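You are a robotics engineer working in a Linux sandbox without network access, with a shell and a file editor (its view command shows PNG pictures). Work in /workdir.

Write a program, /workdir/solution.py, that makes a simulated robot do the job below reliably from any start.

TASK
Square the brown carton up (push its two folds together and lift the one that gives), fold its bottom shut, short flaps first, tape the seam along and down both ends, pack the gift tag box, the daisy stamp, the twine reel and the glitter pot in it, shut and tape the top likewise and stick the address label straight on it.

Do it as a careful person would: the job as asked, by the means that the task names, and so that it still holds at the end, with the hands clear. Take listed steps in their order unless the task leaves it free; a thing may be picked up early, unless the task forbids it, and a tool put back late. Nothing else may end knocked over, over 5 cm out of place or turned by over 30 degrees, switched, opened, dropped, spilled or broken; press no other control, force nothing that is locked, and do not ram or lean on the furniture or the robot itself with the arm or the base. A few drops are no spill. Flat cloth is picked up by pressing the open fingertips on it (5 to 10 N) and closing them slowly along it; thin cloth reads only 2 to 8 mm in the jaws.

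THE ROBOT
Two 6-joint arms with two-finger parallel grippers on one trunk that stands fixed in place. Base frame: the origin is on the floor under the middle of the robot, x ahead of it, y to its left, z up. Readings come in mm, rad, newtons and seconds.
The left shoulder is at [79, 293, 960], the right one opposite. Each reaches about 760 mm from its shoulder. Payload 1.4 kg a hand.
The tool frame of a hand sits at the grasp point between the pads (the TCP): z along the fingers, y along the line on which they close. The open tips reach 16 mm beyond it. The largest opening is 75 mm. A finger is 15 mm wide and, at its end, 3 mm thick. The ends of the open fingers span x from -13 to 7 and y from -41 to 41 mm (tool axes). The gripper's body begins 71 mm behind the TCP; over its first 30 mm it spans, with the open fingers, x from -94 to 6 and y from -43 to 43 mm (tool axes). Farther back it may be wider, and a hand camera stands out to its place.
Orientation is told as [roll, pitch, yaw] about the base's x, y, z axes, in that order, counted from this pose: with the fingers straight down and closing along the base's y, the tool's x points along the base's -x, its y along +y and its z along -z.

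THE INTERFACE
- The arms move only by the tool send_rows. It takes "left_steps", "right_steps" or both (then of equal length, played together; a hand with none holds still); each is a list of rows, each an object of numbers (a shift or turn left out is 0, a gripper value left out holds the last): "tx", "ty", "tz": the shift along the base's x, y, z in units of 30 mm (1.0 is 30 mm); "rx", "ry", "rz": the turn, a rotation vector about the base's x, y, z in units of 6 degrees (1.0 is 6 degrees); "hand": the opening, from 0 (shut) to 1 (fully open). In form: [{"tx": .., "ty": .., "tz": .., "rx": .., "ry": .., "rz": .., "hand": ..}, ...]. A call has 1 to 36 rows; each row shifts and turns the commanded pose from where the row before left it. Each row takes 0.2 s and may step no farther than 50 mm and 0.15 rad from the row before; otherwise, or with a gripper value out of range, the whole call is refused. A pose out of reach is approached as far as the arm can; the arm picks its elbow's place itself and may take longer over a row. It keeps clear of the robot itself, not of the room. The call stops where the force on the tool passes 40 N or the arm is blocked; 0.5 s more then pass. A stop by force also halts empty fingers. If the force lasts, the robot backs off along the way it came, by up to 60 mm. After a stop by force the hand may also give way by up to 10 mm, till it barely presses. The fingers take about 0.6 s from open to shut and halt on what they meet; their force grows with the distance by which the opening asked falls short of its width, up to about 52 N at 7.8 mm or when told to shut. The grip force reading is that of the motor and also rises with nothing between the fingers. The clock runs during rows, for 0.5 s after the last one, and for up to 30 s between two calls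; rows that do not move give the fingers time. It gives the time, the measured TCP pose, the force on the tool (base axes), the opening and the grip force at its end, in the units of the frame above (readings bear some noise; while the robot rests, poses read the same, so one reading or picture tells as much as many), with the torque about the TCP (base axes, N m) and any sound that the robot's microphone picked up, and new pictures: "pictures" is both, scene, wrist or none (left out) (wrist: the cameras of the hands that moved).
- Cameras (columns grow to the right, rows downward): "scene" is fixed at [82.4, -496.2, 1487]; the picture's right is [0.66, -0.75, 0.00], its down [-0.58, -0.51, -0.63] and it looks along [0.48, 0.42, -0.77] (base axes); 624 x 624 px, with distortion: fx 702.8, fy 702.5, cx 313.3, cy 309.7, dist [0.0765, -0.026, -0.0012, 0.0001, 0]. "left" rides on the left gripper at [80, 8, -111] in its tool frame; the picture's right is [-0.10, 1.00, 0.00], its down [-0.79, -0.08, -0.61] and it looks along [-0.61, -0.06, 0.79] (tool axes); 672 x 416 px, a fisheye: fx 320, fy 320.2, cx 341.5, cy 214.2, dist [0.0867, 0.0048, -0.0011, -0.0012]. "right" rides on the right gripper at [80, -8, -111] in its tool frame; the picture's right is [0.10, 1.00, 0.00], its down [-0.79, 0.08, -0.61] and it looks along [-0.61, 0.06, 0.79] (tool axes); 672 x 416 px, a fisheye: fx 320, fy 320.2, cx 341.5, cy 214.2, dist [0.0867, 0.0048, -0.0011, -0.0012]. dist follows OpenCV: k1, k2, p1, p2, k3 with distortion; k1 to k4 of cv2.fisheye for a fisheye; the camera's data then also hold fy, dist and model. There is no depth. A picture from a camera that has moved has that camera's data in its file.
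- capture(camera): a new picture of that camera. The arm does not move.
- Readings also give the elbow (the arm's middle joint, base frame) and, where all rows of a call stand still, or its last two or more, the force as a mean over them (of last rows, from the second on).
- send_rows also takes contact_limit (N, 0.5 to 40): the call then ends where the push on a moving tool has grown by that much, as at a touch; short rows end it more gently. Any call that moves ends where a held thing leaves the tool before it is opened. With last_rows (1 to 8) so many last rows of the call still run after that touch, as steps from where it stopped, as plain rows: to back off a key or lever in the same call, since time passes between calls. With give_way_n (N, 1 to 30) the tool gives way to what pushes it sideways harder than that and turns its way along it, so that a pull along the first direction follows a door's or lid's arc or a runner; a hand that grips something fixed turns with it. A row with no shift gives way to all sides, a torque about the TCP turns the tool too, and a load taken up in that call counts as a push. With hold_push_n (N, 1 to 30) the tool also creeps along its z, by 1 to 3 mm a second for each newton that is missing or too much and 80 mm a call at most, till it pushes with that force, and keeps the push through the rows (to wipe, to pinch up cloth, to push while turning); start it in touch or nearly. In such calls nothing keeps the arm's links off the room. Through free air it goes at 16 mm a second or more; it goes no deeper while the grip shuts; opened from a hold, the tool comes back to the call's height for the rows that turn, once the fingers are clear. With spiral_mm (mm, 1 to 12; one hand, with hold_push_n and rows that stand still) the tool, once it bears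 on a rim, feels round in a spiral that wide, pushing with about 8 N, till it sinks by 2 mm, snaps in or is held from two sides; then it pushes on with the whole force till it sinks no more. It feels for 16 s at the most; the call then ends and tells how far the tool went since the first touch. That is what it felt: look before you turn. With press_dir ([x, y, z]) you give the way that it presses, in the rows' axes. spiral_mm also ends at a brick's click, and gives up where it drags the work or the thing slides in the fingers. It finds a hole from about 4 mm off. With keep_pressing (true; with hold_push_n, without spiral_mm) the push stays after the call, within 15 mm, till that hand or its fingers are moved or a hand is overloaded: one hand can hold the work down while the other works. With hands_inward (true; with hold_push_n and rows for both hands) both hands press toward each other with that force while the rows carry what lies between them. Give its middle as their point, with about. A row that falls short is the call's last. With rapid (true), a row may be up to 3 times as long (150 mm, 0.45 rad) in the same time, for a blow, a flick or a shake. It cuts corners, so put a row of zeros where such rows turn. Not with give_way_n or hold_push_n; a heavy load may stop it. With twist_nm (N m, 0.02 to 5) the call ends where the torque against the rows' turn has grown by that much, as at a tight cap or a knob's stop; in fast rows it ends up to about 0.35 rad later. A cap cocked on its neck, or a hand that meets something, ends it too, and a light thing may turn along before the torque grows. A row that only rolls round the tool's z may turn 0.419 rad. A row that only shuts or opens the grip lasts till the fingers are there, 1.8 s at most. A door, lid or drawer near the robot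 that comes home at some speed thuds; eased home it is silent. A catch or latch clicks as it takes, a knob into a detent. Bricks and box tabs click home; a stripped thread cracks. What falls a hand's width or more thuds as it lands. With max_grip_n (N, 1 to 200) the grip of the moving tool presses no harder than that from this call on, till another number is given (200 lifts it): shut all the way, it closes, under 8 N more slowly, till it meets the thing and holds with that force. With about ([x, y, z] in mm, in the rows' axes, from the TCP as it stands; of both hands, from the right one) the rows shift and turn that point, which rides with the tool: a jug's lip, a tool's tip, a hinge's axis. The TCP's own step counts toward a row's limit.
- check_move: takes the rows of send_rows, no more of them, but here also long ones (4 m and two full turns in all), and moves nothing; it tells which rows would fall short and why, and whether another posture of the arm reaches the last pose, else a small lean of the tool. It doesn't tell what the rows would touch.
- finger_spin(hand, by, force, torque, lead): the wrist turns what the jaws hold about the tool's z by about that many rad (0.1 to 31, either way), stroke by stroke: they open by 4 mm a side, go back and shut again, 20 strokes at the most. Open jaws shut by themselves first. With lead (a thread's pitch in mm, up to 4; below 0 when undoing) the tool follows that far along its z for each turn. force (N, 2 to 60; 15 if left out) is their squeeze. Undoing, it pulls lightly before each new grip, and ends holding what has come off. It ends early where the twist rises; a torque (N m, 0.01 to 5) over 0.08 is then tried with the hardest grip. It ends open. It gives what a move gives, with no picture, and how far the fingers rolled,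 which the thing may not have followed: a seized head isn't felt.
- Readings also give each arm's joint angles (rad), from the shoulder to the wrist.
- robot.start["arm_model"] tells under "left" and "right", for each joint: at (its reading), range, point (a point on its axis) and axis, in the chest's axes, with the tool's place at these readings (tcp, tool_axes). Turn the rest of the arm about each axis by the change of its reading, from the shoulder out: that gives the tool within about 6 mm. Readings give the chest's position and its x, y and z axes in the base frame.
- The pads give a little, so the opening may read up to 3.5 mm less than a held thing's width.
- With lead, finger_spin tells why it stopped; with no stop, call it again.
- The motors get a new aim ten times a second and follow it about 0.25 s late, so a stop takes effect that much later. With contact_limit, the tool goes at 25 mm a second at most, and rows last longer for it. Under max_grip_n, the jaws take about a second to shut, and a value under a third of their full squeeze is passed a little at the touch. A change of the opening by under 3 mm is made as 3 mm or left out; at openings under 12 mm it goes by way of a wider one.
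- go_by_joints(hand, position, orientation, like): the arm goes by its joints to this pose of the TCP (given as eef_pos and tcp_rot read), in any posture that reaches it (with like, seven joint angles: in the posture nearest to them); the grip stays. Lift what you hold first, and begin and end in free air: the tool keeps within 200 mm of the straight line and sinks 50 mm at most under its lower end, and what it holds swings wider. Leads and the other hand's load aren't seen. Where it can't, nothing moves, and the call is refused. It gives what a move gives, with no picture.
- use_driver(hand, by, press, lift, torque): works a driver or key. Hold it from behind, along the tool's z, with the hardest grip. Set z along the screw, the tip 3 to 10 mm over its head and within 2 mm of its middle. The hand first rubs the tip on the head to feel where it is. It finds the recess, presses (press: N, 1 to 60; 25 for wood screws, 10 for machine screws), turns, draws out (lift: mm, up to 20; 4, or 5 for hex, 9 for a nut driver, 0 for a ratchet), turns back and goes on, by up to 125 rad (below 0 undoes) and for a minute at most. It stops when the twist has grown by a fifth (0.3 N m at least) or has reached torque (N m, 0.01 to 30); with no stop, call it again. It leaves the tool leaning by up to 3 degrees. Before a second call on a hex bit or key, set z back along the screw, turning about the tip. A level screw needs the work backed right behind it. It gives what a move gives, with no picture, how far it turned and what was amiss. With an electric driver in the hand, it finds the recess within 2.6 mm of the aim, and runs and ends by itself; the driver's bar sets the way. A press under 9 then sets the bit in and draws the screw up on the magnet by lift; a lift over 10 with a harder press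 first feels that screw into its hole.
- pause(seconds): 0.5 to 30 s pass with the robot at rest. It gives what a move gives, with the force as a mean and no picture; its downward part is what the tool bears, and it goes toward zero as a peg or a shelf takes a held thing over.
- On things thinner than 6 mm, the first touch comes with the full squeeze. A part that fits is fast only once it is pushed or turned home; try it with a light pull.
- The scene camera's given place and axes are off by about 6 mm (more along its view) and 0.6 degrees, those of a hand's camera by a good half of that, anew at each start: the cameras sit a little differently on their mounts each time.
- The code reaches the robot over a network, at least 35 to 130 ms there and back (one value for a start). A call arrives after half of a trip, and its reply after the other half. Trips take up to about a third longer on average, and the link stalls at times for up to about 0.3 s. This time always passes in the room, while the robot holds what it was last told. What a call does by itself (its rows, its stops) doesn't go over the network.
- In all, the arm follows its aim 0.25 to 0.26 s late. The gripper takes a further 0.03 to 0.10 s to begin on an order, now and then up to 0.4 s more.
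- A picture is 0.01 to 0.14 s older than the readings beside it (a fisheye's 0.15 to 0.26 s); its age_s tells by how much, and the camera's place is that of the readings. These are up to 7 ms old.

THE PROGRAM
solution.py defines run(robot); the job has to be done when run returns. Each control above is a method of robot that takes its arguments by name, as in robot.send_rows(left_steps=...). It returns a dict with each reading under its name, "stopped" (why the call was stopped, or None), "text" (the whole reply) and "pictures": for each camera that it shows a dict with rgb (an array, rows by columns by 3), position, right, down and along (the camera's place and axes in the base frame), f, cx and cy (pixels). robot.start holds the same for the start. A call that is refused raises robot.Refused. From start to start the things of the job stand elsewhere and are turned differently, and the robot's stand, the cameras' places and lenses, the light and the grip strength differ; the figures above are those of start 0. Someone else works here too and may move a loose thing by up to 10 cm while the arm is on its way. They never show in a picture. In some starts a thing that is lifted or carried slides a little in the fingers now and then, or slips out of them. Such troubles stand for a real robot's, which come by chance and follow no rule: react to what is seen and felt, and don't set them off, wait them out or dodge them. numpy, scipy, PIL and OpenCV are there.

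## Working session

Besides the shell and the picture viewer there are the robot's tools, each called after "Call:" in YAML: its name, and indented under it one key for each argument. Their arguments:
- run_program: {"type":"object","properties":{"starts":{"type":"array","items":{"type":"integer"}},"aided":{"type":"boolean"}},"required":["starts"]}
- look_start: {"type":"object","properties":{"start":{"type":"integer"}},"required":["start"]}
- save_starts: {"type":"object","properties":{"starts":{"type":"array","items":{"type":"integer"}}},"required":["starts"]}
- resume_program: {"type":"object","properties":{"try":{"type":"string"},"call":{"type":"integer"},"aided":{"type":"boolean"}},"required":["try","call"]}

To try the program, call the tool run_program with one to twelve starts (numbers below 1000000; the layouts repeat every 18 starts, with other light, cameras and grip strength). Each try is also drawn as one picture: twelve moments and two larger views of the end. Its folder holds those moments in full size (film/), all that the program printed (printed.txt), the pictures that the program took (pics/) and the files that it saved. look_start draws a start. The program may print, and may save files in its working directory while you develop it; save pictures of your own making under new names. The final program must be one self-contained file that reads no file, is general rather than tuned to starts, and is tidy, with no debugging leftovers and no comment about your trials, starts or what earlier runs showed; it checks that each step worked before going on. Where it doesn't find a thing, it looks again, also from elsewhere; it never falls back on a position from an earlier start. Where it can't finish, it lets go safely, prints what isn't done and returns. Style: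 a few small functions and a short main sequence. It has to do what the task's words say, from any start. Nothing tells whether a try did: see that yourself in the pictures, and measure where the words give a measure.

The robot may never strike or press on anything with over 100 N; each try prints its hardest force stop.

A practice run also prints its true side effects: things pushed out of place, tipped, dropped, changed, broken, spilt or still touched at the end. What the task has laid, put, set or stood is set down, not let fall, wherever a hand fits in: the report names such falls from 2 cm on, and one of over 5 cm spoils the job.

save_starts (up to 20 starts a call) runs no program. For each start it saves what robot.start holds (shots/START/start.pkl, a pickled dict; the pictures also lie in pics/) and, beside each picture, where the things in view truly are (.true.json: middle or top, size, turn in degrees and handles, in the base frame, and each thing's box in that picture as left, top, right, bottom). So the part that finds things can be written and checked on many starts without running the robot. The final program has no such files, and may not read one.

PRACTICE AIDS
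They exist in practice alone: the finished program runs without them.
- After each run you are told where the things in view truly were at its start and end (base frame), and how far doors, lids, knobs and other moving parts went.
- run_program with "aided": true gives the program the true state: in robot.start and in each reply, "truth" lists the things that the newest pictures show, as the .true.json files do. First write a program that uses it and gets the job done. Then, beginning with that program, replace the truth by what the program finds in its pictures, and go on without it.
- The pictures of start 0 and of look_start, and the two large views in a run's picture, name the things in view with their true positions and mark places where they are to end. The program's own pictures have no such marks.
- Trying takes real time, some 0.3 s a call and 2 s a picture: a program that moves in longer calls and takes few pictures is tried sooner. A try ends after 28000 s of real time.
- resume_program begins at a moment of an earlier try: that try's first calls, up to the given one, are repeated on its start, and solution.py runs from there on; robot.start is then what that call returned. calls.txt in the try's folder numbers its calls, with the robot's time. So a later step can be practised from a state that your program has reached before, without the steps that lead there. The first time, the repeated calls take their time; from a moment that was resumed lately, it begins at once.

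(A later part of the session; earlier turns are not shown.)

```bash
cd /workdir; cat src/f_a_model.py src/f_b_see.py
```

```text
# ---------------------------------------------------------------- the carton

HALF = vec(78.5, 108.5, 51)
BOARD, FLAP, SLOT, TOP = 3.5, 76.0, 6.0, 53.0
PANELS = list(itertools.product(("short", "long"), (1, -1)))


class Carton:
    """The opened carton. Its frame sits in the middle: x across the seam, y along it, z to the end that is worked on."""

    def __init__(self, T, shear=0.0, folds=None):
        self.T, self.shear = T, shear
        self.folds = folds or {(kind, side, end): 0.0 for kind, side in PANELS for end in (1, -1)}

    def moved(self, T=None, shear=None):
        return Carton(self.T if T is None else T, self.shear if shear is None else shear, dict(self.folds))

    def wall(self, kind, side):
        """A wall's frame: x along it, y out of its outer face, z to the end that is worked on."""
        slant = turn(Z, self.shear)
        if kind == "short":
            return self.T @ pose(side * (HALF[1] - BOARD / 2) * Y, slant @ turn(Z, 90 - 90 * side))
        return self.T @ pose(slant @ X * side * (HALF[0] - BOARD / 2), turn(Z, -90 * side))

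    def flap(self, kind, side, angle=None, end=1):
        """A flap's frame: x along its crease, y out of its outer face, z to its free edge."""
        crease = pose((HALF[2] - 4 * (kind == "short")) * Z, turn(X, self.folds[kind, side, end] if angle is None else angle))
        return self.wall(kind, side) @ pose(R=turn(Y, 90 - 90 * end)) @ crease

    def blocks(self, but=()):
        parts = []
        for kind, side in PANELS:
            wall = vec(HALF[0], BOARD / 2, HALF[2] - 4) if kind == "short" else vec(HALF[1], BOARD / 2, HALF[2])
            parts.append(block(self.wall(kind, side), -wall, wall))
            parts += [block(self.flap(kind, side, end=end), (SLOT - wall[0], -BOARD / 2, 0), (wall[0] - SLOT, BOARD / 2, FLAP))
                      for end in (1, -1) if (kind, side, end) not in but]
        return parts


def lying(front, shear):
    """The carton on its side, given the place of the wall that lies on the mat."""
    return Carton(front @ pose(BOARD / 2 * Z, turn(Y, -90)) @ pose(turn(Z, shear) @ X * (HALF[0] - BOARD / 2)), shear)


def underside(carton):
    """The place of the wall on which a lying carton rests."""
    return carton.T @ inv(lying(np.eye(4), carton.shear).T)


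# ---------------------------------------------------------------- seeing the carton

def hidden(eye, points, blocks):
    """Whether the line from the eye to each point passes through a block."""
    found = np.zeros(len(points), bool)
    for T, half in blocks:
        start = apply(T, eye)
        ends = (np.stack([-half, half])[:, None] - start) / (apply(T, points) - start + 1e-9)
        found |= ends.min(0).max(1) < np.minimum(ends.max(0).min(1), 1)
    return found


def outline(view, blocks):
    """Points on the visible rims of blocks: each one's block, its place in that block, the way out of it, and whether only the room lies beyond."""
    eye, marks = view.T[:3, 3], []
    for k, (T, half) in enumerate(blocks):
        for axis, signs in itertools.product(np.nonzero(half > 10)[0], ((1, 1), (1, -1), (-1, 1), (-1, -1))):
            corner = np.insert(signs, axis, 0)
            if (corner * apply(T, eye) > half).sum() == 1:
                for local in corner * half + np.arange(4 - half[axis], half[axis] - 3, 7)[:, None] * np.eye(3)[axis]:
                    out = unit(np.cross(T[axis, :3], apply(inv(T), local) - eye))
                    marks.append((k, local, out * np.sign(out @ (corner @ T[:3, :3]))))
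    owners, places, outs = map(np.array, zip(*marks))
    points = on_blocks(blocks, owners, places)
    seen = ~hidden(eye, points + 0.3 * outs + 3 * unit(eye - points), blocks)
    return owners[seen], places[seen], outs[seen], ~hidden(eye, 2 * (points + 2.5 * outs) - eye, blocks)[seen]


def on_blocks(blocks, owners, places):
    frames = inv(np.array([T for T, _ in blocks], float))[owners]
    return np.einsum("nij,nj->ni", frames[:, :3, :3], places) + frames[:, :3, 3]


def varied(carton, x):
    """The carton shifted by x[0:2], turned by x[2], sheared by x[3] and with its upper flaps bent by x[4:8]."""
    middle = carton.T[:3, 3]
    slant = (turn(Z, carton.shear + x[3]) - turn(Z, carton.shear)) @ X * (HALF[0] - BOARD / 2)
    other = carton.moved(pose(middle + (*x[:2], 0), turn(Z, x[2])) @ pose(-middle) @ carton.T @ pose(slant), carton.shear + x[3])
    for (kind, side), more in zip(PANELS, x[4:]):
        other.folds[kind, side, 1] += more
    return other


def search_carton(view, carton, reach, turns, shears):
    """The carton at that place nearby where its outline parts brown from the rest best."""
    kind = cv2.blur((2 * tan(view) - 1) * view.clear, (3, 3))
    shifts = vec(*itertools.product(np.arange(-reach, reach + 1, 6), np.arange(-reach, reach + 1, 6), [0]))
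    options = []
    for turned, shear in itertools.product(turns, shears):
        blocks = varied(carton, (0, 0, turned, shear - carton.shear)).blocks()
        owners, places, outs, outer = outline(view, blocks)
        points, outs = on_blocks(blocks, owners, places)[outer][::2] + shifts[:, None], outs[outer][::2]
        scores = (view.sample(kind, points - 5 * outs) - view.sample(kind, points + 5 * outs)).mean(1) - np.linalg.norm(shifts, axis=1) / 1000
        options.append((scores.max() - abs(turned) / 300, (*shifts[scores.argmax(), :2], turned, shear - carton.shear)))
    return varied(carton, max(options)[1])


def find_edges(view, tones, carton, reach):
    """For the points of the outline that no arm hides: their blocks, places, ways out, the strongest edge near each, its weight, and which are outer ones."""
    blocks = carton.blocks()
    owners, places, outs, outer = outline(view, blocks)
    points, across = on_blocks(blocks, owners, places), np.arange(-reach - 1.5, reach + 1.6, 0.5)
    along = unit(np.cross(outs, points - view.T[:3, 3]))[:, None, None] * vec(-3, -1, 1, 3)[:, None]
    patch = points[:, None, None] + outs[:, None, None] * across[:, None, None] + along
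    colours = view.sample(tones, patch).mean(2)
    steps = np.linalg.norm(colours[:, 6:] - colours[:, :-6], axis=2)
    top = (steps * (1 - 0.5 * (across[3:-3] / reach) ** 2)).argmax(1)
    weights = np.clip(steps[np.arange(len(top)), top] / 0.3, 0, 1) * (top > 0) * (top < steps.shape[1] - 1)
    seen = view.sample(view.clear, patch).min((1, 2)) > 0.5
    return [part[seen] for part in (owners, places, outs, points + across[3:-3][top, None] * outs, weights, outer)]


def tones_of(view):
    """Brightness and two colour differences, in which an edge counts the same in light and in shade."""
    r, g, b = np.log(cv2.split(cv2.GaussianBlur(view.rgb.astype(np.float32), (0, 0), 0.7) + 12))
    return np.dstack([0.2 * (r + g + b), r - g, (r + g) / 2 - b])


def fit_carton(view, carton):
    """Fits the carton to the edges in a picture. Returns it, and how much of its outline was found and how much was missed."""
    x, tones = np.zeros(8), tones_of(view)
    spread = vec(20, 20, 10, 4, *[6 if carton.folds[kind, side, 1] < 70 else 0.01 for kind, side in PANELS])
    for reach in (9, 7, 5, 3, 3):
        owners, places, outs, found, weights, outer = find_edges(view, tones, varied(carton, x), reach)

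        def misses(x):
            return np.r_[weights * (0.6 + 0.4 * outer) * ((on_blocks(varied(carton, x).blocks(), owners, places) - found) * outs).sum(1), 2 * x / spread]

        fit = least_squares(misses, x, lambda x: np.column_stack([misses(x + 0.2 * e) for e in np.eye(8)]) / 0.2 - misses(x)[:, None] / 0.2,
                            loss="soft_l1", f_scale=0.7, x_scale=spread, max_nfev=6)
        x = fit.x
    good = (np.abs(fit.fun[:-8]) < 1.5 * weights) & (weights > 0.25)
    return varied(carton, x), good[outer].sum(), (~good)[outer].sum()


def flap_angle(view, carton, kind, side):
    """The angle of an upper flap at which the carton's edges show best."""
    tones, options = tones_of(view), []
    for angle in range(-12, 112, 3):
        trial = carton.moved()
        trial.folds[kind, side, 1] = angle
        options.append(((find_edges(view, tones, trial, 2.5)[4] - 0.3).sum() - abs(angle - carton.folds[kind, side, 1]) / 15, angle))
    return max(options)[1]


def sight_carton(view, carton, shears=None):
    """The carton as a picture shows it, sought first where it was and then all around. None, if it does not show well."""
    for reach, turns in ((18, (-6, 0, 6)), (114, range(-36, 37, 6))):
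        fitted, found, missed = fit_carton(view, search_carton(view, carton, reach, turns, shears or [carton.shear]))
        note("  fit", reach, found, missed)
        if found > 50 + 2.5 * missed:
            return fitted
    return None


def locate(rig, flaps=(), shears=None):
    """Measures where the carton is, and how these flaps stand. If an arm is in the way, the free hands go aside first."""
    if rig.robot is None:
        return
    for aside in (False, True):
        rig.rest(*[arm for arm in rig.arms if aside and arm.taken_at is None])
        view = rig.look()
        seen = sight_carton(view, rig.carton, shears)
        if seen and (aside or view.sample(view.clear, apply(seen.T, HALF * vec(*itertools.product((-1, 0, 1), repeat=3)))[None]).mean() > 0.6 + 0.2 * bool(flaps)):
            break
    rig.expect(seen, "the carton is not to be seen as it should stand")
    for kind, side in flaps:
        seen.folds[kind, side, 1] = flap_angle(view, seen, kind, side)
    located(rig, view, seen)
    vars(rig.carton).update(vars(seen))


def glance(rig):
    """Measures the carton without moving an arm, if enough of it shows."""
    view = rig.robot and rig.look()
    seen = view and sight_carton(view, rig.carton)
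    if seen:
        located(rig, view, seen)
        vars(rig.carton).update(vars(seen))


def approach(rig, plans, within_mm=2):
    """Takes hands to the first poses of their plans, and makes sure that the carton has not been moved meanwhile."""
    for arm, plan in plans.items():
        rig.travel(arm, plan[0], within=within_mm)
    seen = rig.robot and sight_carton(rig.look(), rig.carton)
    note("approach", seen and gap(seen.T, rig.carton.T))
    rig.expect(not seen or within(seen.T, rig.carton.T, 12, 6), "the carton was moved")
```

```bash
cd /workdir; cat src/f_c_fold.py
```

```text
# ---------------------------------------------------------------- working the carton

def drag_flat(rig, goal):
    """Presses open fingertips on the flat carton and draws it to a place."""
    carton = rig.carton
    yaws, leans = vec(*itertools.product(range(0, 360, 15), range(0, 51, 10))).T
    fronts = slide(underside(carton), goal, (0, 0, 0.25, 0.5, 0.75, 1, 1))
    paths = fronts @ touch(vec([0, -75, 60], *[[0, -75, 7]] * 5, [0, -75, 60]), Z, (turn(Z, yaws) @ turn(Y, leans) @ DOWN)[:, None])[0]
    arm, plan = rig.either({arm: best(arm, paths, rig.fixtures(), 1, leans / 10 + weakness(arm, paths[:, 1], 12)) for arm in rig.arms})
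    rig.grip({arm: 1})
    approach(rig, {arm: plan})
    rig.move({arm: plan[1]}, speed=10)
    rig.work({arm: [(T, -12 * Z) for T in plan[1:-1]]}, most=5)
    arm.accept()
    rig.move({arm: pose(50 * Z) @ arm.goal}, speed=15)
    carton.T = lying(goal, carton.shear).T


def open_up(rig):
    """Pushes the two folds of the flat carton together and raises the one that gives."""
    (left, right), front = rig.arms, underside(rig.carton)
    angles = vec(2, 2, 2, 2, 4, 12, 24, 35, 48, 62, 78, 97, 70, 45, 25)
    pushes = vec(0, 0, 4, 12, 24, 25, 22, 12, 6, 3, 2, 2, 0, 0, 0)
    late = np.interp(np.maximum.accumulate(angles), (47, 97), (0, 1))
    fronts = front @ pose(-60 * late[:, None] * Y)
    folds = (fronts @ pose((0, -105, BOARD), turn(X, -angles)) @ pose(-153.5 * Y))[:, :3, 3]
    tips = folds - np.r_[16, 14, np.full(11, 8), 20, 35][:, None] * front[:3, 1] + np.r_[45, np.interp(angles[1:], (2, 60), (-6, -10))][:, None] * Z
    stops = (fronts @ pose(vec([0, 118, 55], [0, 115, 5], *[[0, 109, 1 + 14 * (share > 0)] for share in late[2:]])))[:, :3, 3]
    leans, yaws, more = vec(*itertools.product(range(-20, 61, 5), range(-30, 31, 10), (0, 15))).T[..., None]
    paths = tip_at(tips, front[:3, :3] @ turn(Y, -leans - more * late) @ facing((0, -0.17, -1), Y) @ turn(Z, yaws))
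    plans = {right: rig.choose(right, paths, [], 0, (np.abs(leans) + np.abs(yaws) + more)[:, 0] / 5)}
    axes, offs = near(front[:3, :3] @ facing((0.4, -0.45, -1), -X), 65)
    paths = tip_at(stops, turn(front[:3, 0], -18 * late) @ axes[:, None])
    plans[left] = rig.choose(left, paths, lying(fronts, angles - 90).blocks(), 0, offs / 3)
    note("strength", *[arm.strength(arm.joints(plans[arm][4])[0], front[:3, 1]).round() for arm in rig.arms])
    rig.grip({left: 0, right: 0})
    approach(rig, plans, None)
    rig.move({arm: plans[arm][1] for arm in rig.arms}, speed=15, within=1.5)
    forces = {right: pushes[:, None] * (front[:3, :3] @ turn(X, -angles / 3) @ Y),
              left: -(0.9 * pushes[:, None] + 1) * front[:3, 1] - 7 * (late[:, None] == 0) * Z}
    rig.go({left: [(plans[left][2], forces[left][2])]}, speed=5)
    for part, speed in ((slice(2, 5), 4), (slice(5, 8), 4), (slice(8, 9), 4), (slice(9, 12), 6), (slice(12, None), 15)):
        rig.go({arm: list(zip(plans[arm][part], forces[arm][part])) for arm in rig.arms}, speed)
        brief(rig, "open", left.force, right.force)
    rig.move({arm: pose(40 * Z - 25 * arm.sign * front[:3, 1]) @ plans[arm][-1] for arm in rig.arms})
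    rig.carton = lying(fronts[-1], -50)


def stand_up(rig, goal):
    """Takes the lying carton by its upper flap and rolls it upright over its far lower edge."""
    carton = rig.carton
    edge = pose((inv(carton.T) @ carton.flap("long", -1, end=-1) @ pose(FLAP * Z * (carton.folds["long", -1, -1] < 45)))[:3, 3])
    tilts = vec(0, 0, 0, 12, 25, 38, 48, 58, 68, 79, 90, 90)
    start = carton.T @ edge @ pose(R=turn(Y, 90))
    stages = carton.moved(slide(start, goal @ edge, np.minimum(tilts / 75, 1)) @ pose(R=turn(Y, tilts - 90)) @ inv(edge))
    paths, costs = [], []
    for first, last, along, yaw, roll in itertools.product((-15, -25, -35, -45), (-10, 0, 10), (-40, 0, 40), range(-50, 51, 10), (0, 180)):
        flaps = stages.flap("long", 1, first + (last - first) * tilts / 90)
        flaps[:3] = pose(vec([-45, 0, 8], [-10, 0, -0.5 * abs(first)], [0, 0, 0]) @ start[:3, :3].T) @ flaps[:3]
        flaps[-1] = flaps[-1] @ pose((0, 0, 65))
        paths.append(flaps @ pose((along, 0, 42), turn(Y, yaw) @ turn(X, 180) @ turn(Z, roll)))
        costs.append((abs(first) + abs(last) + abs(along) / 2 + abs(yaw) / 2) / 12)
    blocks, openings = rig.fixtures(*stages.blocks(but=[("long", 1, 1)])), np.r_[0.8, 0.8, np.zeros(8), 0.6, 0.6]
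    arm, plan = rig.either({arm: best(arm, np.array(paths), blocks, openings, np.array(costs)) for arm in rig.arms})
    rig.rest(rig.other(arm))
    pinch(rig, {arm: plan}, 0.8, 3)
    rig.go({arm: [*plan[3:7], *[(T, -1.5 * Z) for T in plan[7:-1]], plan[-2]]}, speed=12)
    carton.T = goal
    release(rig, {arm: plan[-1]}, 0.6)


def pinches(rig, arm, stages, kind, side):
    """A plan to take an upright flap from above, to keep hold of it through the carton's stages, and to let go."""
    paths, costs = [], []
    middle = 0 if kind == "short" else side * arm.sign * 55
    bends = (0, -7, -14) if np.any(np.greater(stages.shear, 20)) else (0,)
    for bend, height, along, yaw, roll in itertools.product(bends, (52, 62), (-30, -15, 0, 15, 30), range(-60, 61, 10), (0, 180)):
        grips = stages.flap(kind, side, bend * np.clip(stages.shear / 40, 0, 1)) @ pose((middle + along, 0, height), turn(Y, yaw) @ turn(X, 180) @ turn(Z, roll))
        grips[[0, -1]] = lifted(grips[[0, -1]])
        paths.append(grips)
        costs.append((abs(along) + abs(yaw) / 2 - 2 * bend + height) / 12)
    openings = np.r_[0.5, 0.5, np.zeros(len(grips) - 4), 0.5, 0.5]
    return best(arm, np.array(paths), rig.fixtures(*stages.blocks(but=[(kind, side, 1)])), openings, np.array(costs))


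def pinch(rig, plans, opening=0.5, steps=2):
    """Takes hold of flaps as the first poses of each hand's plan tell."""
    rig.grip({arm: opening for arm in plans})
    approach(rig, plans)
    rig.go({arm: plan[1:steps] for arm, plan in plans.items()}, speed=10)
    rig.grip({arm: 0 for arm in plans}, rows=5)
    note("pinched", [arm.width for arm in plans])
    rig.expect(all(1 < arm.width < 8 for arm in plans), "the fingers missed the flap")
    for arm in plans:
        arm.taken_at = arm.goal


def release(rig, goals, opening=0.5):
    """Ends all pushing, opens the hands and takes them to these poses."""
    rig.go({arm: [arm.goal] for arm in goals})
    for arm in goals:
        arm.unload()
    rig.grip({arm: opening for arm in goals})
    rig.move(goals, speed=15, within=6)


def square(rig, spot, over=57):
    """Takes both short flaps, bends the carton past square so that it stays square, and sets it on the spot."""
    carton = rig.carton
    shears = np.r_[[carton.shear] * 2, np.linspace(carton.shear, over, 7), over / 2, 0, 0, 0]
    places = slide(carton.T @ pose(R=turn(Z, carton.shear / 2)), spot, np.r_[0, 0, 0, 0.4, 0.8, np.ones(8)]) @ pose(R=turn(Z, -shears / 2))
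    places[:, 2, 3] += np.r_[0, 0, np.full(9, 10), -3, -3]
    plans = {arm: rig.adopt(arm, *pinches(rig, arm, carton.moved(places, shears), "short", -arm.sign)) for arm in rig.arms}
    pinch(rig, plans)
    rig.go({arm: plan[2:9] for arm, plan in plans.items()}, speed=12)
    rig.go({arm: plan[9:-1] for arm, plan in plans.items()}, speed=12)
    carton.T, carton.shear = spot, 0.0
    release(rig, {arm: plan[-1] for arm, plan in plans.items()})


def hold(rig, arms, flaps, spot):
    """The one of these hands that does it best pinches one of these flaps. Returns it, and its way to draw the carton to the spot."""
    stages = rig.carton.moved(slide(rig.carton.T, spot, (0, 0, 0.25, 0.5, 0.75, 1, 1)))
    arm, plan = rig.either({arm: max([pinches(rig, arm, stages, *flap) for flap in flaps], key=lambda plan: plan[0]) for arm in arms})
    rig.rest(rig.other(arm))
    pinch(rig, {arm: plan})
    return arm, plan


def shift(rig, spot):
    """Draws the carton to a spot by one of its upright flaps."""
    if not within(rig.carton.T, spot, 12, 4):
        arm, plan = hold(rig, rig.arms, [flap for flap in PANELS if rig.carton.folds[(*flap, 1)] < 20], spot)
        rig.go({arm: plan[2:-1]}, speed=12)
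        rig.work({arm: [(plan[-2], np.zeros(3))]}, most=2)
        rig.carton.T = spot
        release(rig, {arm: plan[-1]})


def sweep(rig, arm, kind, side, angles, things, radius=58):
    """The best way for shut fingers to come to a flap, to sweep it through these angles and to draw back."""
    frames, options = rig.carton.flap(kind, side, angles), []
    stages = rig.carton.moved()
    stages.folds[kind, side, 1] = angles + 2
    for along in (0, -20, 20) if kind == "short" else (0,):
        points = (frames @ pose(vec([along, 20, radius + 15], *[[along, 2, radius]] * (len(angles) - 2), [along, 22, radius])))[:, :3, 3]
        poses, slopes = touch(points, frames[:, :3, 1], DOWNWARD[:, None])
        rises = -DOWNWARD[..., 2] @ frames[:, :3, 2].T
        poses[..., :3, 3] += (np.maximum(-slopes, 0) * (FLAP - radius) / np.maximum(rises, 0.3))[..., None] * frames[:, :3, 1]
        costs = abs(along) / 100 + 12 * np.maximum(np.interp(angles, (40, 80), (0.25, 0.1)) - slopes, 0)
        options.append(smoothest(arm, poses, rig.fixtures(*stages.blocks(), *things), 0, costs))
        if options[-1][1] > 2:
            break
    return rig.adopt(arm, *max(options, key=lambda option: option[0]))


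def fold_short(rig, side):
    """Sweeps a short flap down into the carton and lets its crease set, while the other hand holds the carton."""
    carton, arm, other = rig.carton, rig.arms[side < 0], rig.arms[side > 0]
    _, holding = hold(rig, [other], [("short", -side)] if carton.folds["short", -side, 1] < 20 else [("long", 1), ("long", -1)], carton.T)
    angles = np.r_[0, np.linspace(0, 150, 10), 112, 90]
    plan = sweep(rig, arm, "short", side, angles, arm_blocks(other))
    rig.grip({arm: 0})
    rig.travel(arm, plan[0], within=2)
    pushes = -carton.flap("short", side, angles)[:, :3, 1] * np.interp(angles, (0, 15, 90), (0, 3.5, 4.5))[:, None]
    backing = 2 * carton.wall("short", side)[:3, 1] - pushes * (1, 1, 0) - 11 * Z
    rig.work({arm: list(zip(plan, pushes))[1:-2], other: [(other.goal, push) for push in backing[1:-2]]})
    rig.wait(5)
    snap(rig, "folded")
    rig.go({arm: plan[-2:], other: [other.goal] * 2}, speed=12)
    carton.folds["short", side, 1] = 88
    rig.rest(arm)
    release(rig, {other: holding[-1]})


def bend_long(rig, side):
    """Pinches a long flap, bends it part of the way down and lets its crease set."""
    carton, first = rig.carton, rig.carton.folds["long", side, 1]
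    angles, folded = vec(first, first, 20, 40, 56, 32, 32), carton.moved()
    folded.folds["long", side, 1] = angles
    places = [(end * 92, end * yaw) for end in (1, -1) for yaw in range(0, 91, 10)] + list(itertools.product(range(-60, 61, 30), range(-40, 41, 10)))
    grips = np.array([pose((along, 0, 61), turn(Y, yaw) @ turn(X, 180) @ turn(Z, roll)) for along, yaw in places for roll in (0, 180)])
    paths = carton.flap("long", side, angles) @ grips[:, None] @ pose(-np.r_[45, np.zeros(5), 45][:, None] * Z)
    blocks = rig.fixtures(*folded.blocks(but=[("long", side, 1)]))
    arm, plan = rig.either({arm: best(arm, paths, blocks, np.r_[0.45, 0.45, 0, 0, 0, 0.35, 0.35]) for arm in rig.arms})
    rig.rest(rig.other(arm))
    pinch(rig, {arm: plan}, 0.45)
    arm.point = apply(inv(plan[1]) @ carton.flap("long", side), (0, 0, 0))
    rig.go({arm: [(T, -6 * Z) for T in plan[1:5]]}, speed=12)
    rig.wait(6)
    snap(rig, "bent")
    rig.go({arm: [(plan[5], -4 * Z)]}, speed=12)
    carton.folds["long", side, 1] = 32
    release(rig, {arm: plan[-1]}, 0.35)


def press_long(rig):
    """Presses both long flaps down together, a hand on each, so that the carton stays where it is, and lets their creases set."""
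    carton, paths = rig.carton, {}
    rig.grip({arm: 0 for arm in rig.arms})
    for arm in rig.arms:
        first = carton.folds["long", -arm.sign, 1]
        angles = np.r_[first - 4, np.linspace(first - 2, 90, 5), 70, 52]
        plan = sweep(rig, arm, "long", -arm.sign, angles, [block(carton.T, (0, -400, TOP + 15), (400 * arm.sign, 400, 600))])
        approach(rig, {arm: plan})
        paths[arm] = list(zip(plan, -carton.flap("long", -arm.sign, angles)[:, :3, 1] * (0.6, 0.6, 1) * vec(0, 0, 3, 6, 8, 10, 0, 0)[:, None]))
    rig.work({arm: path[1:-2] for arm, path in paths.items()}, most=3)
    rig.wait(6)
    snap(rig, "pressed")
    rig.go({arm: path[-2:] for arm, path in paths.items()}, speed=12)
    carton.folds["long", 1, 1] = carton.folds["long", -1, 1] = 52
    rig.rest(*rig.arms)


def press_top(rig, arm, places, press, things):
    """Presses shut fingertips on the taped top, at one of the places (x, y, cost) where they are clear of these things."""
    axes = ORIENTATIONS[touch(Z, Z, ORIENTATIONS)[1] > 0.3]
    points = places[:, None, None] * (1, 1, 0) + (TOP + vec(35, 0))[:, None] * Z
    paths = touch(apply(rig.carton.T, points), Z, axes[:, None])[0].reshape(-1, 2, 4, 4)
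    plan = rig.choose(arm, paths, things + rig.carton.blocks(), 0, np.repeat(places[:, 2], len(axes)) + weakness(arm, paths[:, -1], press))
    rig.grip({arm: 0})
    rig.travel(arm, plan[0], within=2)
    rig.go({arm: [plan[1], (plan[1], -press * Z)]}, speed=10)


def lift_off(rig, arm):
    rig.go({arm: [arm.goal, pose(45 * Z) @ arm.goal]}, speed=15)
    rig.rest(arm)


def tip_over(rig, spot):
    """Takes the carton between two fingertips and tips it on to its right side. The right hand lets it down and slips out."""
    (left, right), carton = rig.arms, rig.carton
    tilts = vec(0, 0, 0, 0, 10, 20, 30, 40, 50, 60, 70, 76, 82, 87, 90, 90)
    levels = slide(carton.T, spot, np.minimum(tilts / 60, 1))
    frames = levels @ pose(R=turn(Y, -tilts))
    frames[:, 2, 3] = TABLE + (HALF[2] + FLAP) * np.cos(np.radians(tilts)) + HALF[0] * np.sin(np.radians(tilts))
    stages, normals = carton.moved(frames), frames[:, :3, 0]
    outs, squeezes = HALF[0] + np.r_[30, 6, np.zeros(13), 30], np.r_[0, 0, 0, np.full(7, 6), 5, 4, 4, 4, 4, 0]
    points = frames[:, :3, 3] + 18 * frames[:, :3, 2]
    tips = points - (outs + 3)[:, None] * normals
    tips[-5:] = (frames[-5:] @ pose((-HALF[0], 0, TOP)))[:, :3, 3] + vec(32, 30, 12, -15, -40)[:, None] * spot[:3, 0]
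    tips[-5:, 2] = TABLE + vec(24, 7, 6, 6, 15)
    paths, costs = [], []
    for first, least, yaw, side in itertools.product((10, 20, 30), (8, 13, 18), range(-50, 51, 10), (1, -1)):
        dips = np.interp(tilts, (20, 60, 70, 76, 82), (first, least, least, 22, 32))
        paths.append(tip_at(tips, levels[:, :3, :3] @ turn(Z, yaw) @ turn(Y, dips) @ facing(X, side * Y)))
        costs.append(abs(yaw) / 15 + first / 20 + least / 2)
    plans = {right: rig.choose(right, np.array(paths), carton.moved(np.concatenate([frames[:9], pose(999 * Z) @ frames[9:]])).blocks(), 0, np.array(costs))}
    poses, slopes = touch(points + outs[:, None] * normals, normals, DOWNWARD[:, None])
    plans[left] = rig.adopt(left, *smoothest(left, poses, rig.fixtures(*stages.blocks()), 0, 10 * np.maximum(0.2 - slopes, 0), 3))
    rig.grip({left: 0, right: 0})
    approach(rig, plans)
    rig.move({arm: plan[1] for arm, plan in plans.items()}, speed=12, within=2)
    forces = {left: -squeezes[:, None] * normals, right: (squeezes * np.interp(tilts, (70, 82), (1, 0)))[:, None] * normals}
    for k in range(2, len(tilts)):
        rig.go({arm: [(plan[k], forces[arm][k])] for arm, plan in plans.items()}, speed=10)
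        brief(rig, tilts[k], *[arm.lag()[0] for arm in rig.arms])
    carton.T = frames[-1] @ pose(R=turn(X, 180))
    carton.folds = {(kind, side, -end): angle for (kind, side, end), angle in carton.folds.items()}
    rig.rest(right, left)
```

```bash
cd /workdir; cat src/y_job.py src/z_run.py dev/harness.py
```

```text
# ---------------------------------------------------------------- the job

def spots(rig, ideal, heading_at, height, outline=box(-78, 78, -108, 108), count=14):
    """Free places on the table for the carton, unlike each other, those nearest to an ideal place and heading first."""
    places = apply(rig.mat, [(x, y, 0) for x in range(-170, 101, 10) for y in range(-150, 201, 10)])
    turns = vec(0, -12, 12, -24, 24)
    poses = pose(places[:, None], turn(Z, vec(*map(heading_at, places))[:, None] + turns)).reshape(-1, 4, 4)
    rim = np.concatenate([np.linspace(a, b, 6, endpoint=False) for a, b in zip(outline, np.roll(outline, 1, 0))])
    points = rim @ np.swapaxes(poses[:, :3, :2], 1, 2) + poses[:, None, :3, 3] + 15 * Z
    inside = apply(inv(rig.mat), points)[..., 0] - TABLE_EDGE
    free = (inside.min(1) > -30) & (inside[:, 3::6].min(1) > 8) & (distances(points, rig.fixtures(but=["table"])).min(1) > 25)
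    costs = (np.linalg.norm(places[:, :2] - ideal, axis=1)[:, None] / 40 + np.abs(turns) / 12).ravel()
    chosen = []
    for T in poses[free][np.argsort(costs[free])]:
        if len(chosen) < count and not any(within(T, other, 35, 10) for other in chosen):
            chosen.append(T)
    return [pose(height * Z) @ T for T in chosen]


def near_arm(rig):
    return min(rig.arms, key=lambda arm: np.linalg.norm(arm.base - apply(rig.mat, -150 * X)))


def folding_spots(rig, height):
    arm = near_arm(rig)
    return spots(rig, (400, -80 * arm.sign), lambda place: arm.bearing(place) - 20 * arm.sign, height)


def survey(rig):
    """Finds the things of the job, with the arms out of the way."""
    mat = rig.mat
    rig.places = {"table": mat, "room": mat, "trunk": np.eye(4), "leaflet": mat @ pose(160 * X, turn(Y, 42)),
                  "gun": mat @ pose((0, -320, 29)), "feeder": mat @ pose((70, 310, 75)), "tray": mat @ pose((-105, 320, 0))}
    rig.rest(*rig.arms)
    rig.places["leaflet"] = find_leaflet(rig.look(), mat)
    for name in ("gun", "feeder", "tray", *GOODS):
        rig.places.setdefault(name, rig.places["tray"] @ pose(4 * Z, turn(Z, 90)))
        seek(rig, name)
    rig.places["label"], rig.gun_home = rig.places["feeder"], rig.places["gun"]
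    rig.carton = lying(mat @ pose((-55, 60, 0)), -88)


def seek(rig, name):
    """Finds a thing with the scene camera, or else with the camera of the nearer hand from above."""
    if not find(rig, name):
        middle = rig.places[name][:3, 3]
        arm = min(rig.arms, key=lambda arm: np.linalg.norm(arm.base - middle))
        rig.travel(arm, rig.choose(arm, tip_at(middle + 150 * Z, DOWNWARD)[:, None], [], 1, 10 * DOWNWARD[:, 2, 2]) [0])
        rig.expect(find(rig, name, arm), f"the {name} was not found")
        rig.rest(arm)


def erect(rig):
    def trial(rig, front):
        rig.carton = lying(front, -88)
        open_up(rig)

    locate(rig, shears=[rig.carton.shear, -88])
    if rig.carton.shear < -75:
        front = underside(rig.carton)
        others = spots(rig, (410, -210), lambda _: heading(rig.mat) / 4, 0, box(-127, 127, -180, 180))
        goal = rehearsed(rig, [front] + [T @ pose(75 * Y) for T in others], trial, 0.1)
        if goal is not front:
            drag_flat(rig, goal)
            locate(rig)
        open_up(rig)
        locate(rig, shears=range(-85, -20, 8))
        rig.expect(rig.carton.shear > -75, "the carton did not open")


def stand(rig):
    locate(rig)
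    if abs(rig.carton.T[2, 2]) < 0.5:
        stand_up(rig, rehearsed(rig, [T @ pose(R=turn(Z, -rig.carton.shear / 3)) for T in folding_spots(rig, HALF[2] + FLAP)], stand_up))


def fold_both_shorts(rig):
    """Folds the short flaps that are still up, the far hand's first."""
    for side in (near_arm(rig).sign, -near_arm(rig).sign):
        if rig.carton.folds["short", side, 1] < 76:
            fold_short(rig, side)
            locate(rig, [("short", side)])
            rig.expect(rig.carton.folds["short", side, 1] >= 76, "a short flap sprang back")


def square_up(rig):
    def trial(rig, spot):
        square(rig, spot)
        fold_both_shorts(rig)

    locate(rig, shears=[rig.carton.shear + more for more in (0, -12, 12)])
    if abs(rig.carton.shear) > 5:
        square(rig, rehearsed(rig, folding_spots(rig, HALF[2] + FLAP), trial))
        locate(rig, shears=range(-24, 17, 8))
        rig.expect(abs(rig.carton.shear) < 5, "the carton did not stay square")


def fold_shorts(rig):
    def trial(rig, spot):
        shift(rig, spot)
        fold_both_shorts(rig)

    locate(rig)
    options = folding_spots(rig, rig.carton.T[2, 3] - TABLE)
    shift(rig, rehearsed(rig, [rig.carton.T] * within(rig.carton.T, options[0], 80, 30) + options, trial))
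    locate(rig)
    fold_both_shorts(rig)


def ready_gun(rig):
    """Turns the lying gun so that the hand can take it for work."""
    swing_gun(rig, *gun_berths(rig))
    rig.rest(rig.right)
    seek(rig, "gun")


def fold_both_longs(rig):
    for side in (1, -1):
        if rig.carton.folds["long", side, 1] < 22:
            bend_long(rig, side)
            locate(rig, [("long", side)])
    press_long(rig)


def run_tape(rig):
    lift_gun(rig)
    tape(rig)
    put_back(rig, rig.right)
    rig.rest(rig.right)


def fold_longs(rig):
    def trial(rig, spot):
        shift(rig, spot)
        rig.carton.T = spot
        fold_both_longs(rig)
        run_tape(rig)
        if rig.packed:
            lay_label(rig)

    locate(rig)
    if min(rig.carton.folds["long", side, 1] for side in (1, -1)) < 20:
        shift(rig, rehearsed(rig, spots(rig, (455, -120), lambda place: rig.right.bearing(place) + 27, rig.carton.T[2, 3] - TABLE), trial, 0.8))
        locate(rig)
    fold_both_longs(rig)
    locate(rig, [("long", 1), ("long", -1)])
    rig.expect(min(rig.carton.folds["long", side, 1] for side in (1, -1)) > 40, "a long flap sprang back")


def taped(rig):
    """Whether the seam shows tape from end to end."""
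    view = rig.look()
    seam = view.sample(np.float32(coloured(view, (15, 45), (0.62, 1))), apply(rig.carton.T, [[(x, y, TOP) for x in (-10, 10)] for y in range(-95, 96, 10)]))
    note("taped", seam.mean())
    return seam.mean() > 0.7


def tape_end(rig):
    locate(rig)
    run_tape(rig)
    locate(rig)
    rig.expect(rig.robot is None or taped(rig), "the tape does not cover the seam")


def upright(rig, spot):
    stand_up(rig, flat_pose(*spot[:2, 3], heading(spot) + 180, TABLE + TOP))
    rig.carton.T = rig.carton.T @ pose(R=turn(Z, 180))


def turn_over(rig):
    def trial(rig, spot):
        tip_over(rig, spot)
        upright(rig, spot)

    locate(rig)
    if rig.carton.folds["long", 1, 1] > 45:
        rig.turning_spot = rehearsed(rig, spots(rig, (470, -90), lambda place: rig.right.bearing(place) + 42, 78, box(-60, 135, -108, 108)), trial, 0.5)
        tip_over(rig, rig.turning_spot)
        locate(rig)
    if abs(rig.carton.T[2, 2]) < 0.5:
        upright(rig, rig.turning_spot)


def pack_goods(rig):
    def trial(rig, spot):
        shift(rig, spot)
        for name in [name for name in GOODS if name not in rig.packed]:
            pack(rig, near_arm(rig), name)

    arm = near_arm(rig)
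    locate(rig)
    if not rig.packed:
        shift(rig, rehearsed(rig, spots(rig, (425, -215 * arm.sign), arm.bearing, TOP), trial, 0.8))
    for name in [name for name in GOODS if name not in rig.packed]:
        locate(rig)
        find(rig, name)
        pack(rig, arm, name)


def return_gun(rig):
    offsets = list(itertools.product((0, -15, 15), (0, -15, 15), (0, -12, 12)))
    swing_gun(rig, np.array([rig.gun_home @ flat_pose(*offset, 0) for offset in offsets]), np.abs(offsets).sum(1) / 5)
    rig.rest(rig.right)
    seek(rig, "gun")
    rig.expect(within(rig.places["gun"], rig.gun_home, 40, 24), "the tape gun is not back in its place")


def stick_label(rig):
    locate(rig)
    seek(rig, "feeder")
    lay_label(rig)
    locate(rig)
    rig.places["label"] = rig.carton.T @ LABEL_PLACE
    rig.expect(find(rig, "label", reach=60), "the label is not on the carton")
    note("label at", apply(inv(rig.carton.T), rig.places["label"][:3, 3]), heading(inv(rig.carton.T) @ rig.places["label"]))
    smooth_down(rig, rig.places.pop("label"))
    snap(rig, "labelled")


STEPS = [("measure the cameras and arms", calibrate), ("find the things", survey), ("open the carton", erect), ("stand it up", stand),
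         ("square it", square_up), ("fold the bottom's short flaps", fold_shorts), ("ready the tape gun", ready_gun),
         ("fold the bottom's long flaps", fold_longs), ("tape the bottom", tape_end), ("turn the carton over", turn_over),
         ("pack the goods", pack_goods), ("fold the top's short flaps", fold_shorts), ("fold the top's long flaps", fold_longs),
         ("tape the top", tape_end), ("stick the label on", stick_label), ("put the tape gun back", return_gun)]


def withdraw(rig):
    """Sets down what the hands hold, lets go and takes the arms out of the way."""
    for arm in rig.arms:
        try:
            arm.accept()
            if arm.load and arm.width > 10:
                put_back(rig, arm)
            elif arm.load:
                rig.places[arm.load] = flat_pose(*(arm.goal @ inv(arm.grip))[:2, 3], 0, TABLE + 29 * (arm.load == "gun"))
            arm.unload()
            rig.grip({arm: min(arm.width / 75 + 0.3, 1)}, max_grip_n=200)
            if rig.places:
                rig.move({arm: lifted(arm.goal)}, speed=15)
                rig.rest(arm)
        except Trouble as trouble:
            print(f"The {arm.side} arm could not withdraw: {trouble}.")


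def persist(rig, step, tries=3):
    """Does a step, and begins it anew if something goes wrong. Tells whether it was done."""
    for _ in range(tries):
        try:
            step(rig)
            return True
        except Trouble as trouble:
            print(f"Trouble: {trouble}.")
            troubled(rig, trouble)
            withdraw(rig)
    return False


def run(robot):
    rig = Rig(robot)
    for k, (_, step) in enumerate(STEPS):
        if not persist(rig, step):
            print("Not done:", ", ".join(words for words, _ in STEPS[k:]) + ".")
            return
    print("The carton is packed, taped and labelled.")


# ---- development harness
import pickle, json, os, time, traceback, sys, types, base64
np.set_printoptions(precision=1, suppress=True, linewidth=200)
MOD = sys.modules['job'] = types.ModuleType('job')
for _n, _c in list(globals().items()):
    if isinstance(_c, type) and _c.__module__ == __name__:
        _c.__module__ = 'job'; setattr(MOD, _n, _c)
class Counted:
    def __init__(self, robot, n=0):
        self._r, self.n, self.start, self.Refused, self.last, self.t = robot, n, robot.start, robot.Refused, robot.start, 0
    def __getattr__(self, name):
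        f = getattr(self._r, name)
        def g(**kw):
            self.n += 1
            r = f(**kw)
            self.last = r; self.t = r.get('t', self.t)
            with open('trace.txt', 'a') as o:
                o.write(f"{self.n} t={self.t} {name} {[(k, len(v) if 'steps' in k else v) for k, v in kw.items()]} {where()} stopped={r.get('stopped')} " + ' '.join(f"{s[0].upper()} {r.get(s+'_eef_pos')} F{r.get(s+'_wrist_force')} w{r.get(s+'_gripper_width')}" for s in ('left', 'right') if s+'_steps' in kw) + ' ' + ' | '.join(l for l in r['text'].split('\n') if not any(l.startswith(w) for w in ('t:', 'left_', 'right_', 'chest', 'left joints allow', 'right joints allow', 'taken'))) + '\n')
            if 'truth' in r:
                with open('truth.pkl', 'ab') as o: pickle.dump((self.n, self.t, r['truth']), o)
            return r
        return g
def where():
    f, names = sys._getframe(2), []
    while f and f.f_code.co_name not in ('persist', 'run'):
        if f.f_code.co_name not in ('play', 'follow', 'go', 'g', 'note', '<lambda>', '<dictcomp>', '<listcomp>', 'adopt', 'choose', 'either'): names.append(f.f_code.co_name)
        f = f.f_back
    return '/'.join(names[::-1])
ROBOT, DEPTH, T0 = [None], [0], time.time()
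def note(*a):
    if DEPTH[0] and a[0] != 'rehearsed': return
    if a and isinstance(a[0], str) and a[0] in ('plan', 'STOPPED'): a = (*a, where())
    with open('log.txt', 'a') as o:
        print(f'[{ROBOT[0].n}]', *a, file=o)
_rehearsed = rehearsed
def rehearsed(*a, **k):
    DEPTH[0] += 1
    try: return _rehearsed(*a, **k)
    finally: DEPTH[0] -= 1
def real(f):
    def g(rig, *a, **k):
        if rig.robot is not None:
            try: return f(rig, *a, **k)
            except Exception: note('HOOK FAILED', traceback.format_exc())
    return g
def checkpoint(rig, name):
    r, rig.robot = rig.robot, None
    reply, rig.reply = rig.reply, None
    pickle.dump((r.n, rig), open(f'ck_{name}.pkl', 'wb'))
    rig.robot, rig.reply = r, reply
    note('CHECKPOINT', name, 't', r.t, 'real %.0f cpu %.0f' % (time.time() - T0, time.process_time()))
def begin(robot):
    if not CK:
        ROBOT[0] = Counted(robot)
        return Rig(ROBOT[0])
    n, rig = pickle.loads(base64.b64decode(CK))
    rig.robot = ROBOT[0] = Counted(robot, n)
    fresh = Rig(ROBOT[0])
    for k, v in vars(fresh).items(): vars(rig).setdefault(k, v)
    for a in rig.arms:
        for k, v in vars(fresh.left).items(): vars(a).setdefault(k, v)
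    rig.take(rig.robot.pause(seconds=0.5))
    return rig
def things(rig):
    return {t['name'].replace('brown carton ', ''): t for t in rig.robot.last.get('truth', [])}
def angles_of(T):
    return ' '.join(f"{''.join(w[0] for w in n.split()[:2])}{t['now']:.0f}" for n, t in sorted(T.items(), key=lambda i: i[0].split()[1:]) if 'now' in t and abs(t['now']) > 2 and n not in ('right wall', 'back wall'))
def keep(rig, view, name, **more):
    d = dict(vars(view)); d['rgb'] = cv2.imencode('.png', view.rgb[..., ::-1])[1]; d['clear'] = cv2.imencode('.png', np.uint8(view.clear * 255))[1]
    pickle.dump(dict(view=d, truth=things(rig), carton=rig.carton, places=rig.places, arms={a.side: (a.now(), a.q, a.width) for a in rig.arms}, **more), open(f'v_{rig.robot.n:04d}_{name}.pkl', 'wb'))
@real
def snap(rig, name, arm=None):
    if SNAPS or name == 'trouble':
        keep(rig, rig.look(arm), name)
    brief(rig, name)
@real
def brief(rig, *more):
    T = things(rig); c = T.get('brown carton')
    note('   ', *([vec(*c['centre']), c['yaw'], c['tilt']] if c else []), angles_of(T), *more)
@real
def gunlog(rig):
    R = rig.right; G = inv(rig.carton.T) @ R.now() @ inv(R.grip)
    brief(rig, 'roller', apply(G, ROLLER), 'th %.0f' % (np.degrees(np.arctan2(G[2, 0], G[1, 0])) % 360), 'F', R.force, rig.sounds[-60:].replace('heard:', ''))
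TRUE = {'gun': 'blue tape gun', 'feeder': 'address label', 'label': 'address label', 'tray': 'picking tray'}
@real
def noted(rig, name, view, place, score):
    t = things(rig).get(TRUE.get(name, name))
    keep(rig, view, 'find_' + name.split()[-1], thing=name, place=place, score=score)
    note('find', name, 'hand' if view.fisheye else 'scene', 'score %.2f' % score, 'moved', gap(rig.places[name], place), *(['err', place[:2, 3] - t['centre'][:2], '%.1f' % wrap(heading(place) - t['yaw'], 90)] if t else []))
@real
def located(rig, view, seen):
    T = things(rig); c = T.get('brown carton')
    keep(rig, view, 'carton', seen=seen)
    errs = []
    if c:
        errs = ['err', min([seen.wall('long', s)[:3, 3] - c['centre'] for s in (1, -1)], key=np.linalg.norm), '%.1f' % wrap(np.degrees(np.arctan2(seen.T[1, 1], seen.T[0, 1])) - c['yaw'], 180), 'tilt', c['tilt']]
    note('located', seen.T[:3, 3], 'shear %.1f' % seen.shear, 'moved', gap(rig.carton.T, seen.T), *errs, 'flaps', vec(*[seen.folds[k, s, 1] for k, s in PANELS]), angles_of(T))
@real
def troubled(rig, trouble):
    note('TROUBLE', trouble, '/'.join(f.name for f in traceback.extract_tb(trouble.__traceback__)))
    snap(rig, 'trouble')
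    rig.troubles = vars(rig).get('troubles', 0) + 1
    if rig.troubles > MOST_TROUBLES: raise SystemExit
def drive(robot):
    rig = begin(robot)
    try:
        for k, (words, step) in enumerate(STEPS):
            if vars(rig).get('stage', 0) <= k <= STOP:
                rig.stage = k
                checkpoint(rig, str(k)); note('=====', words)
                if not persist(rig, step):
                    note('GAVE UP', words); print('GAVE UP', k, words); return
                rig.stage = k + 1
        checkpoint(rig, str(rig.stage)); note('ALL DONE'); print('done up to', rig.stage)
    except SystemExit: print('exit at', rig.stage)
    except Exception:
        note('CRASH', traceback.format_exc()); print('CRASH', rig.stage, traceback.format_exc()[-300:])
run, STOP, SNAPS, MOST_TROUBLES = drive, 99, True, 4
```

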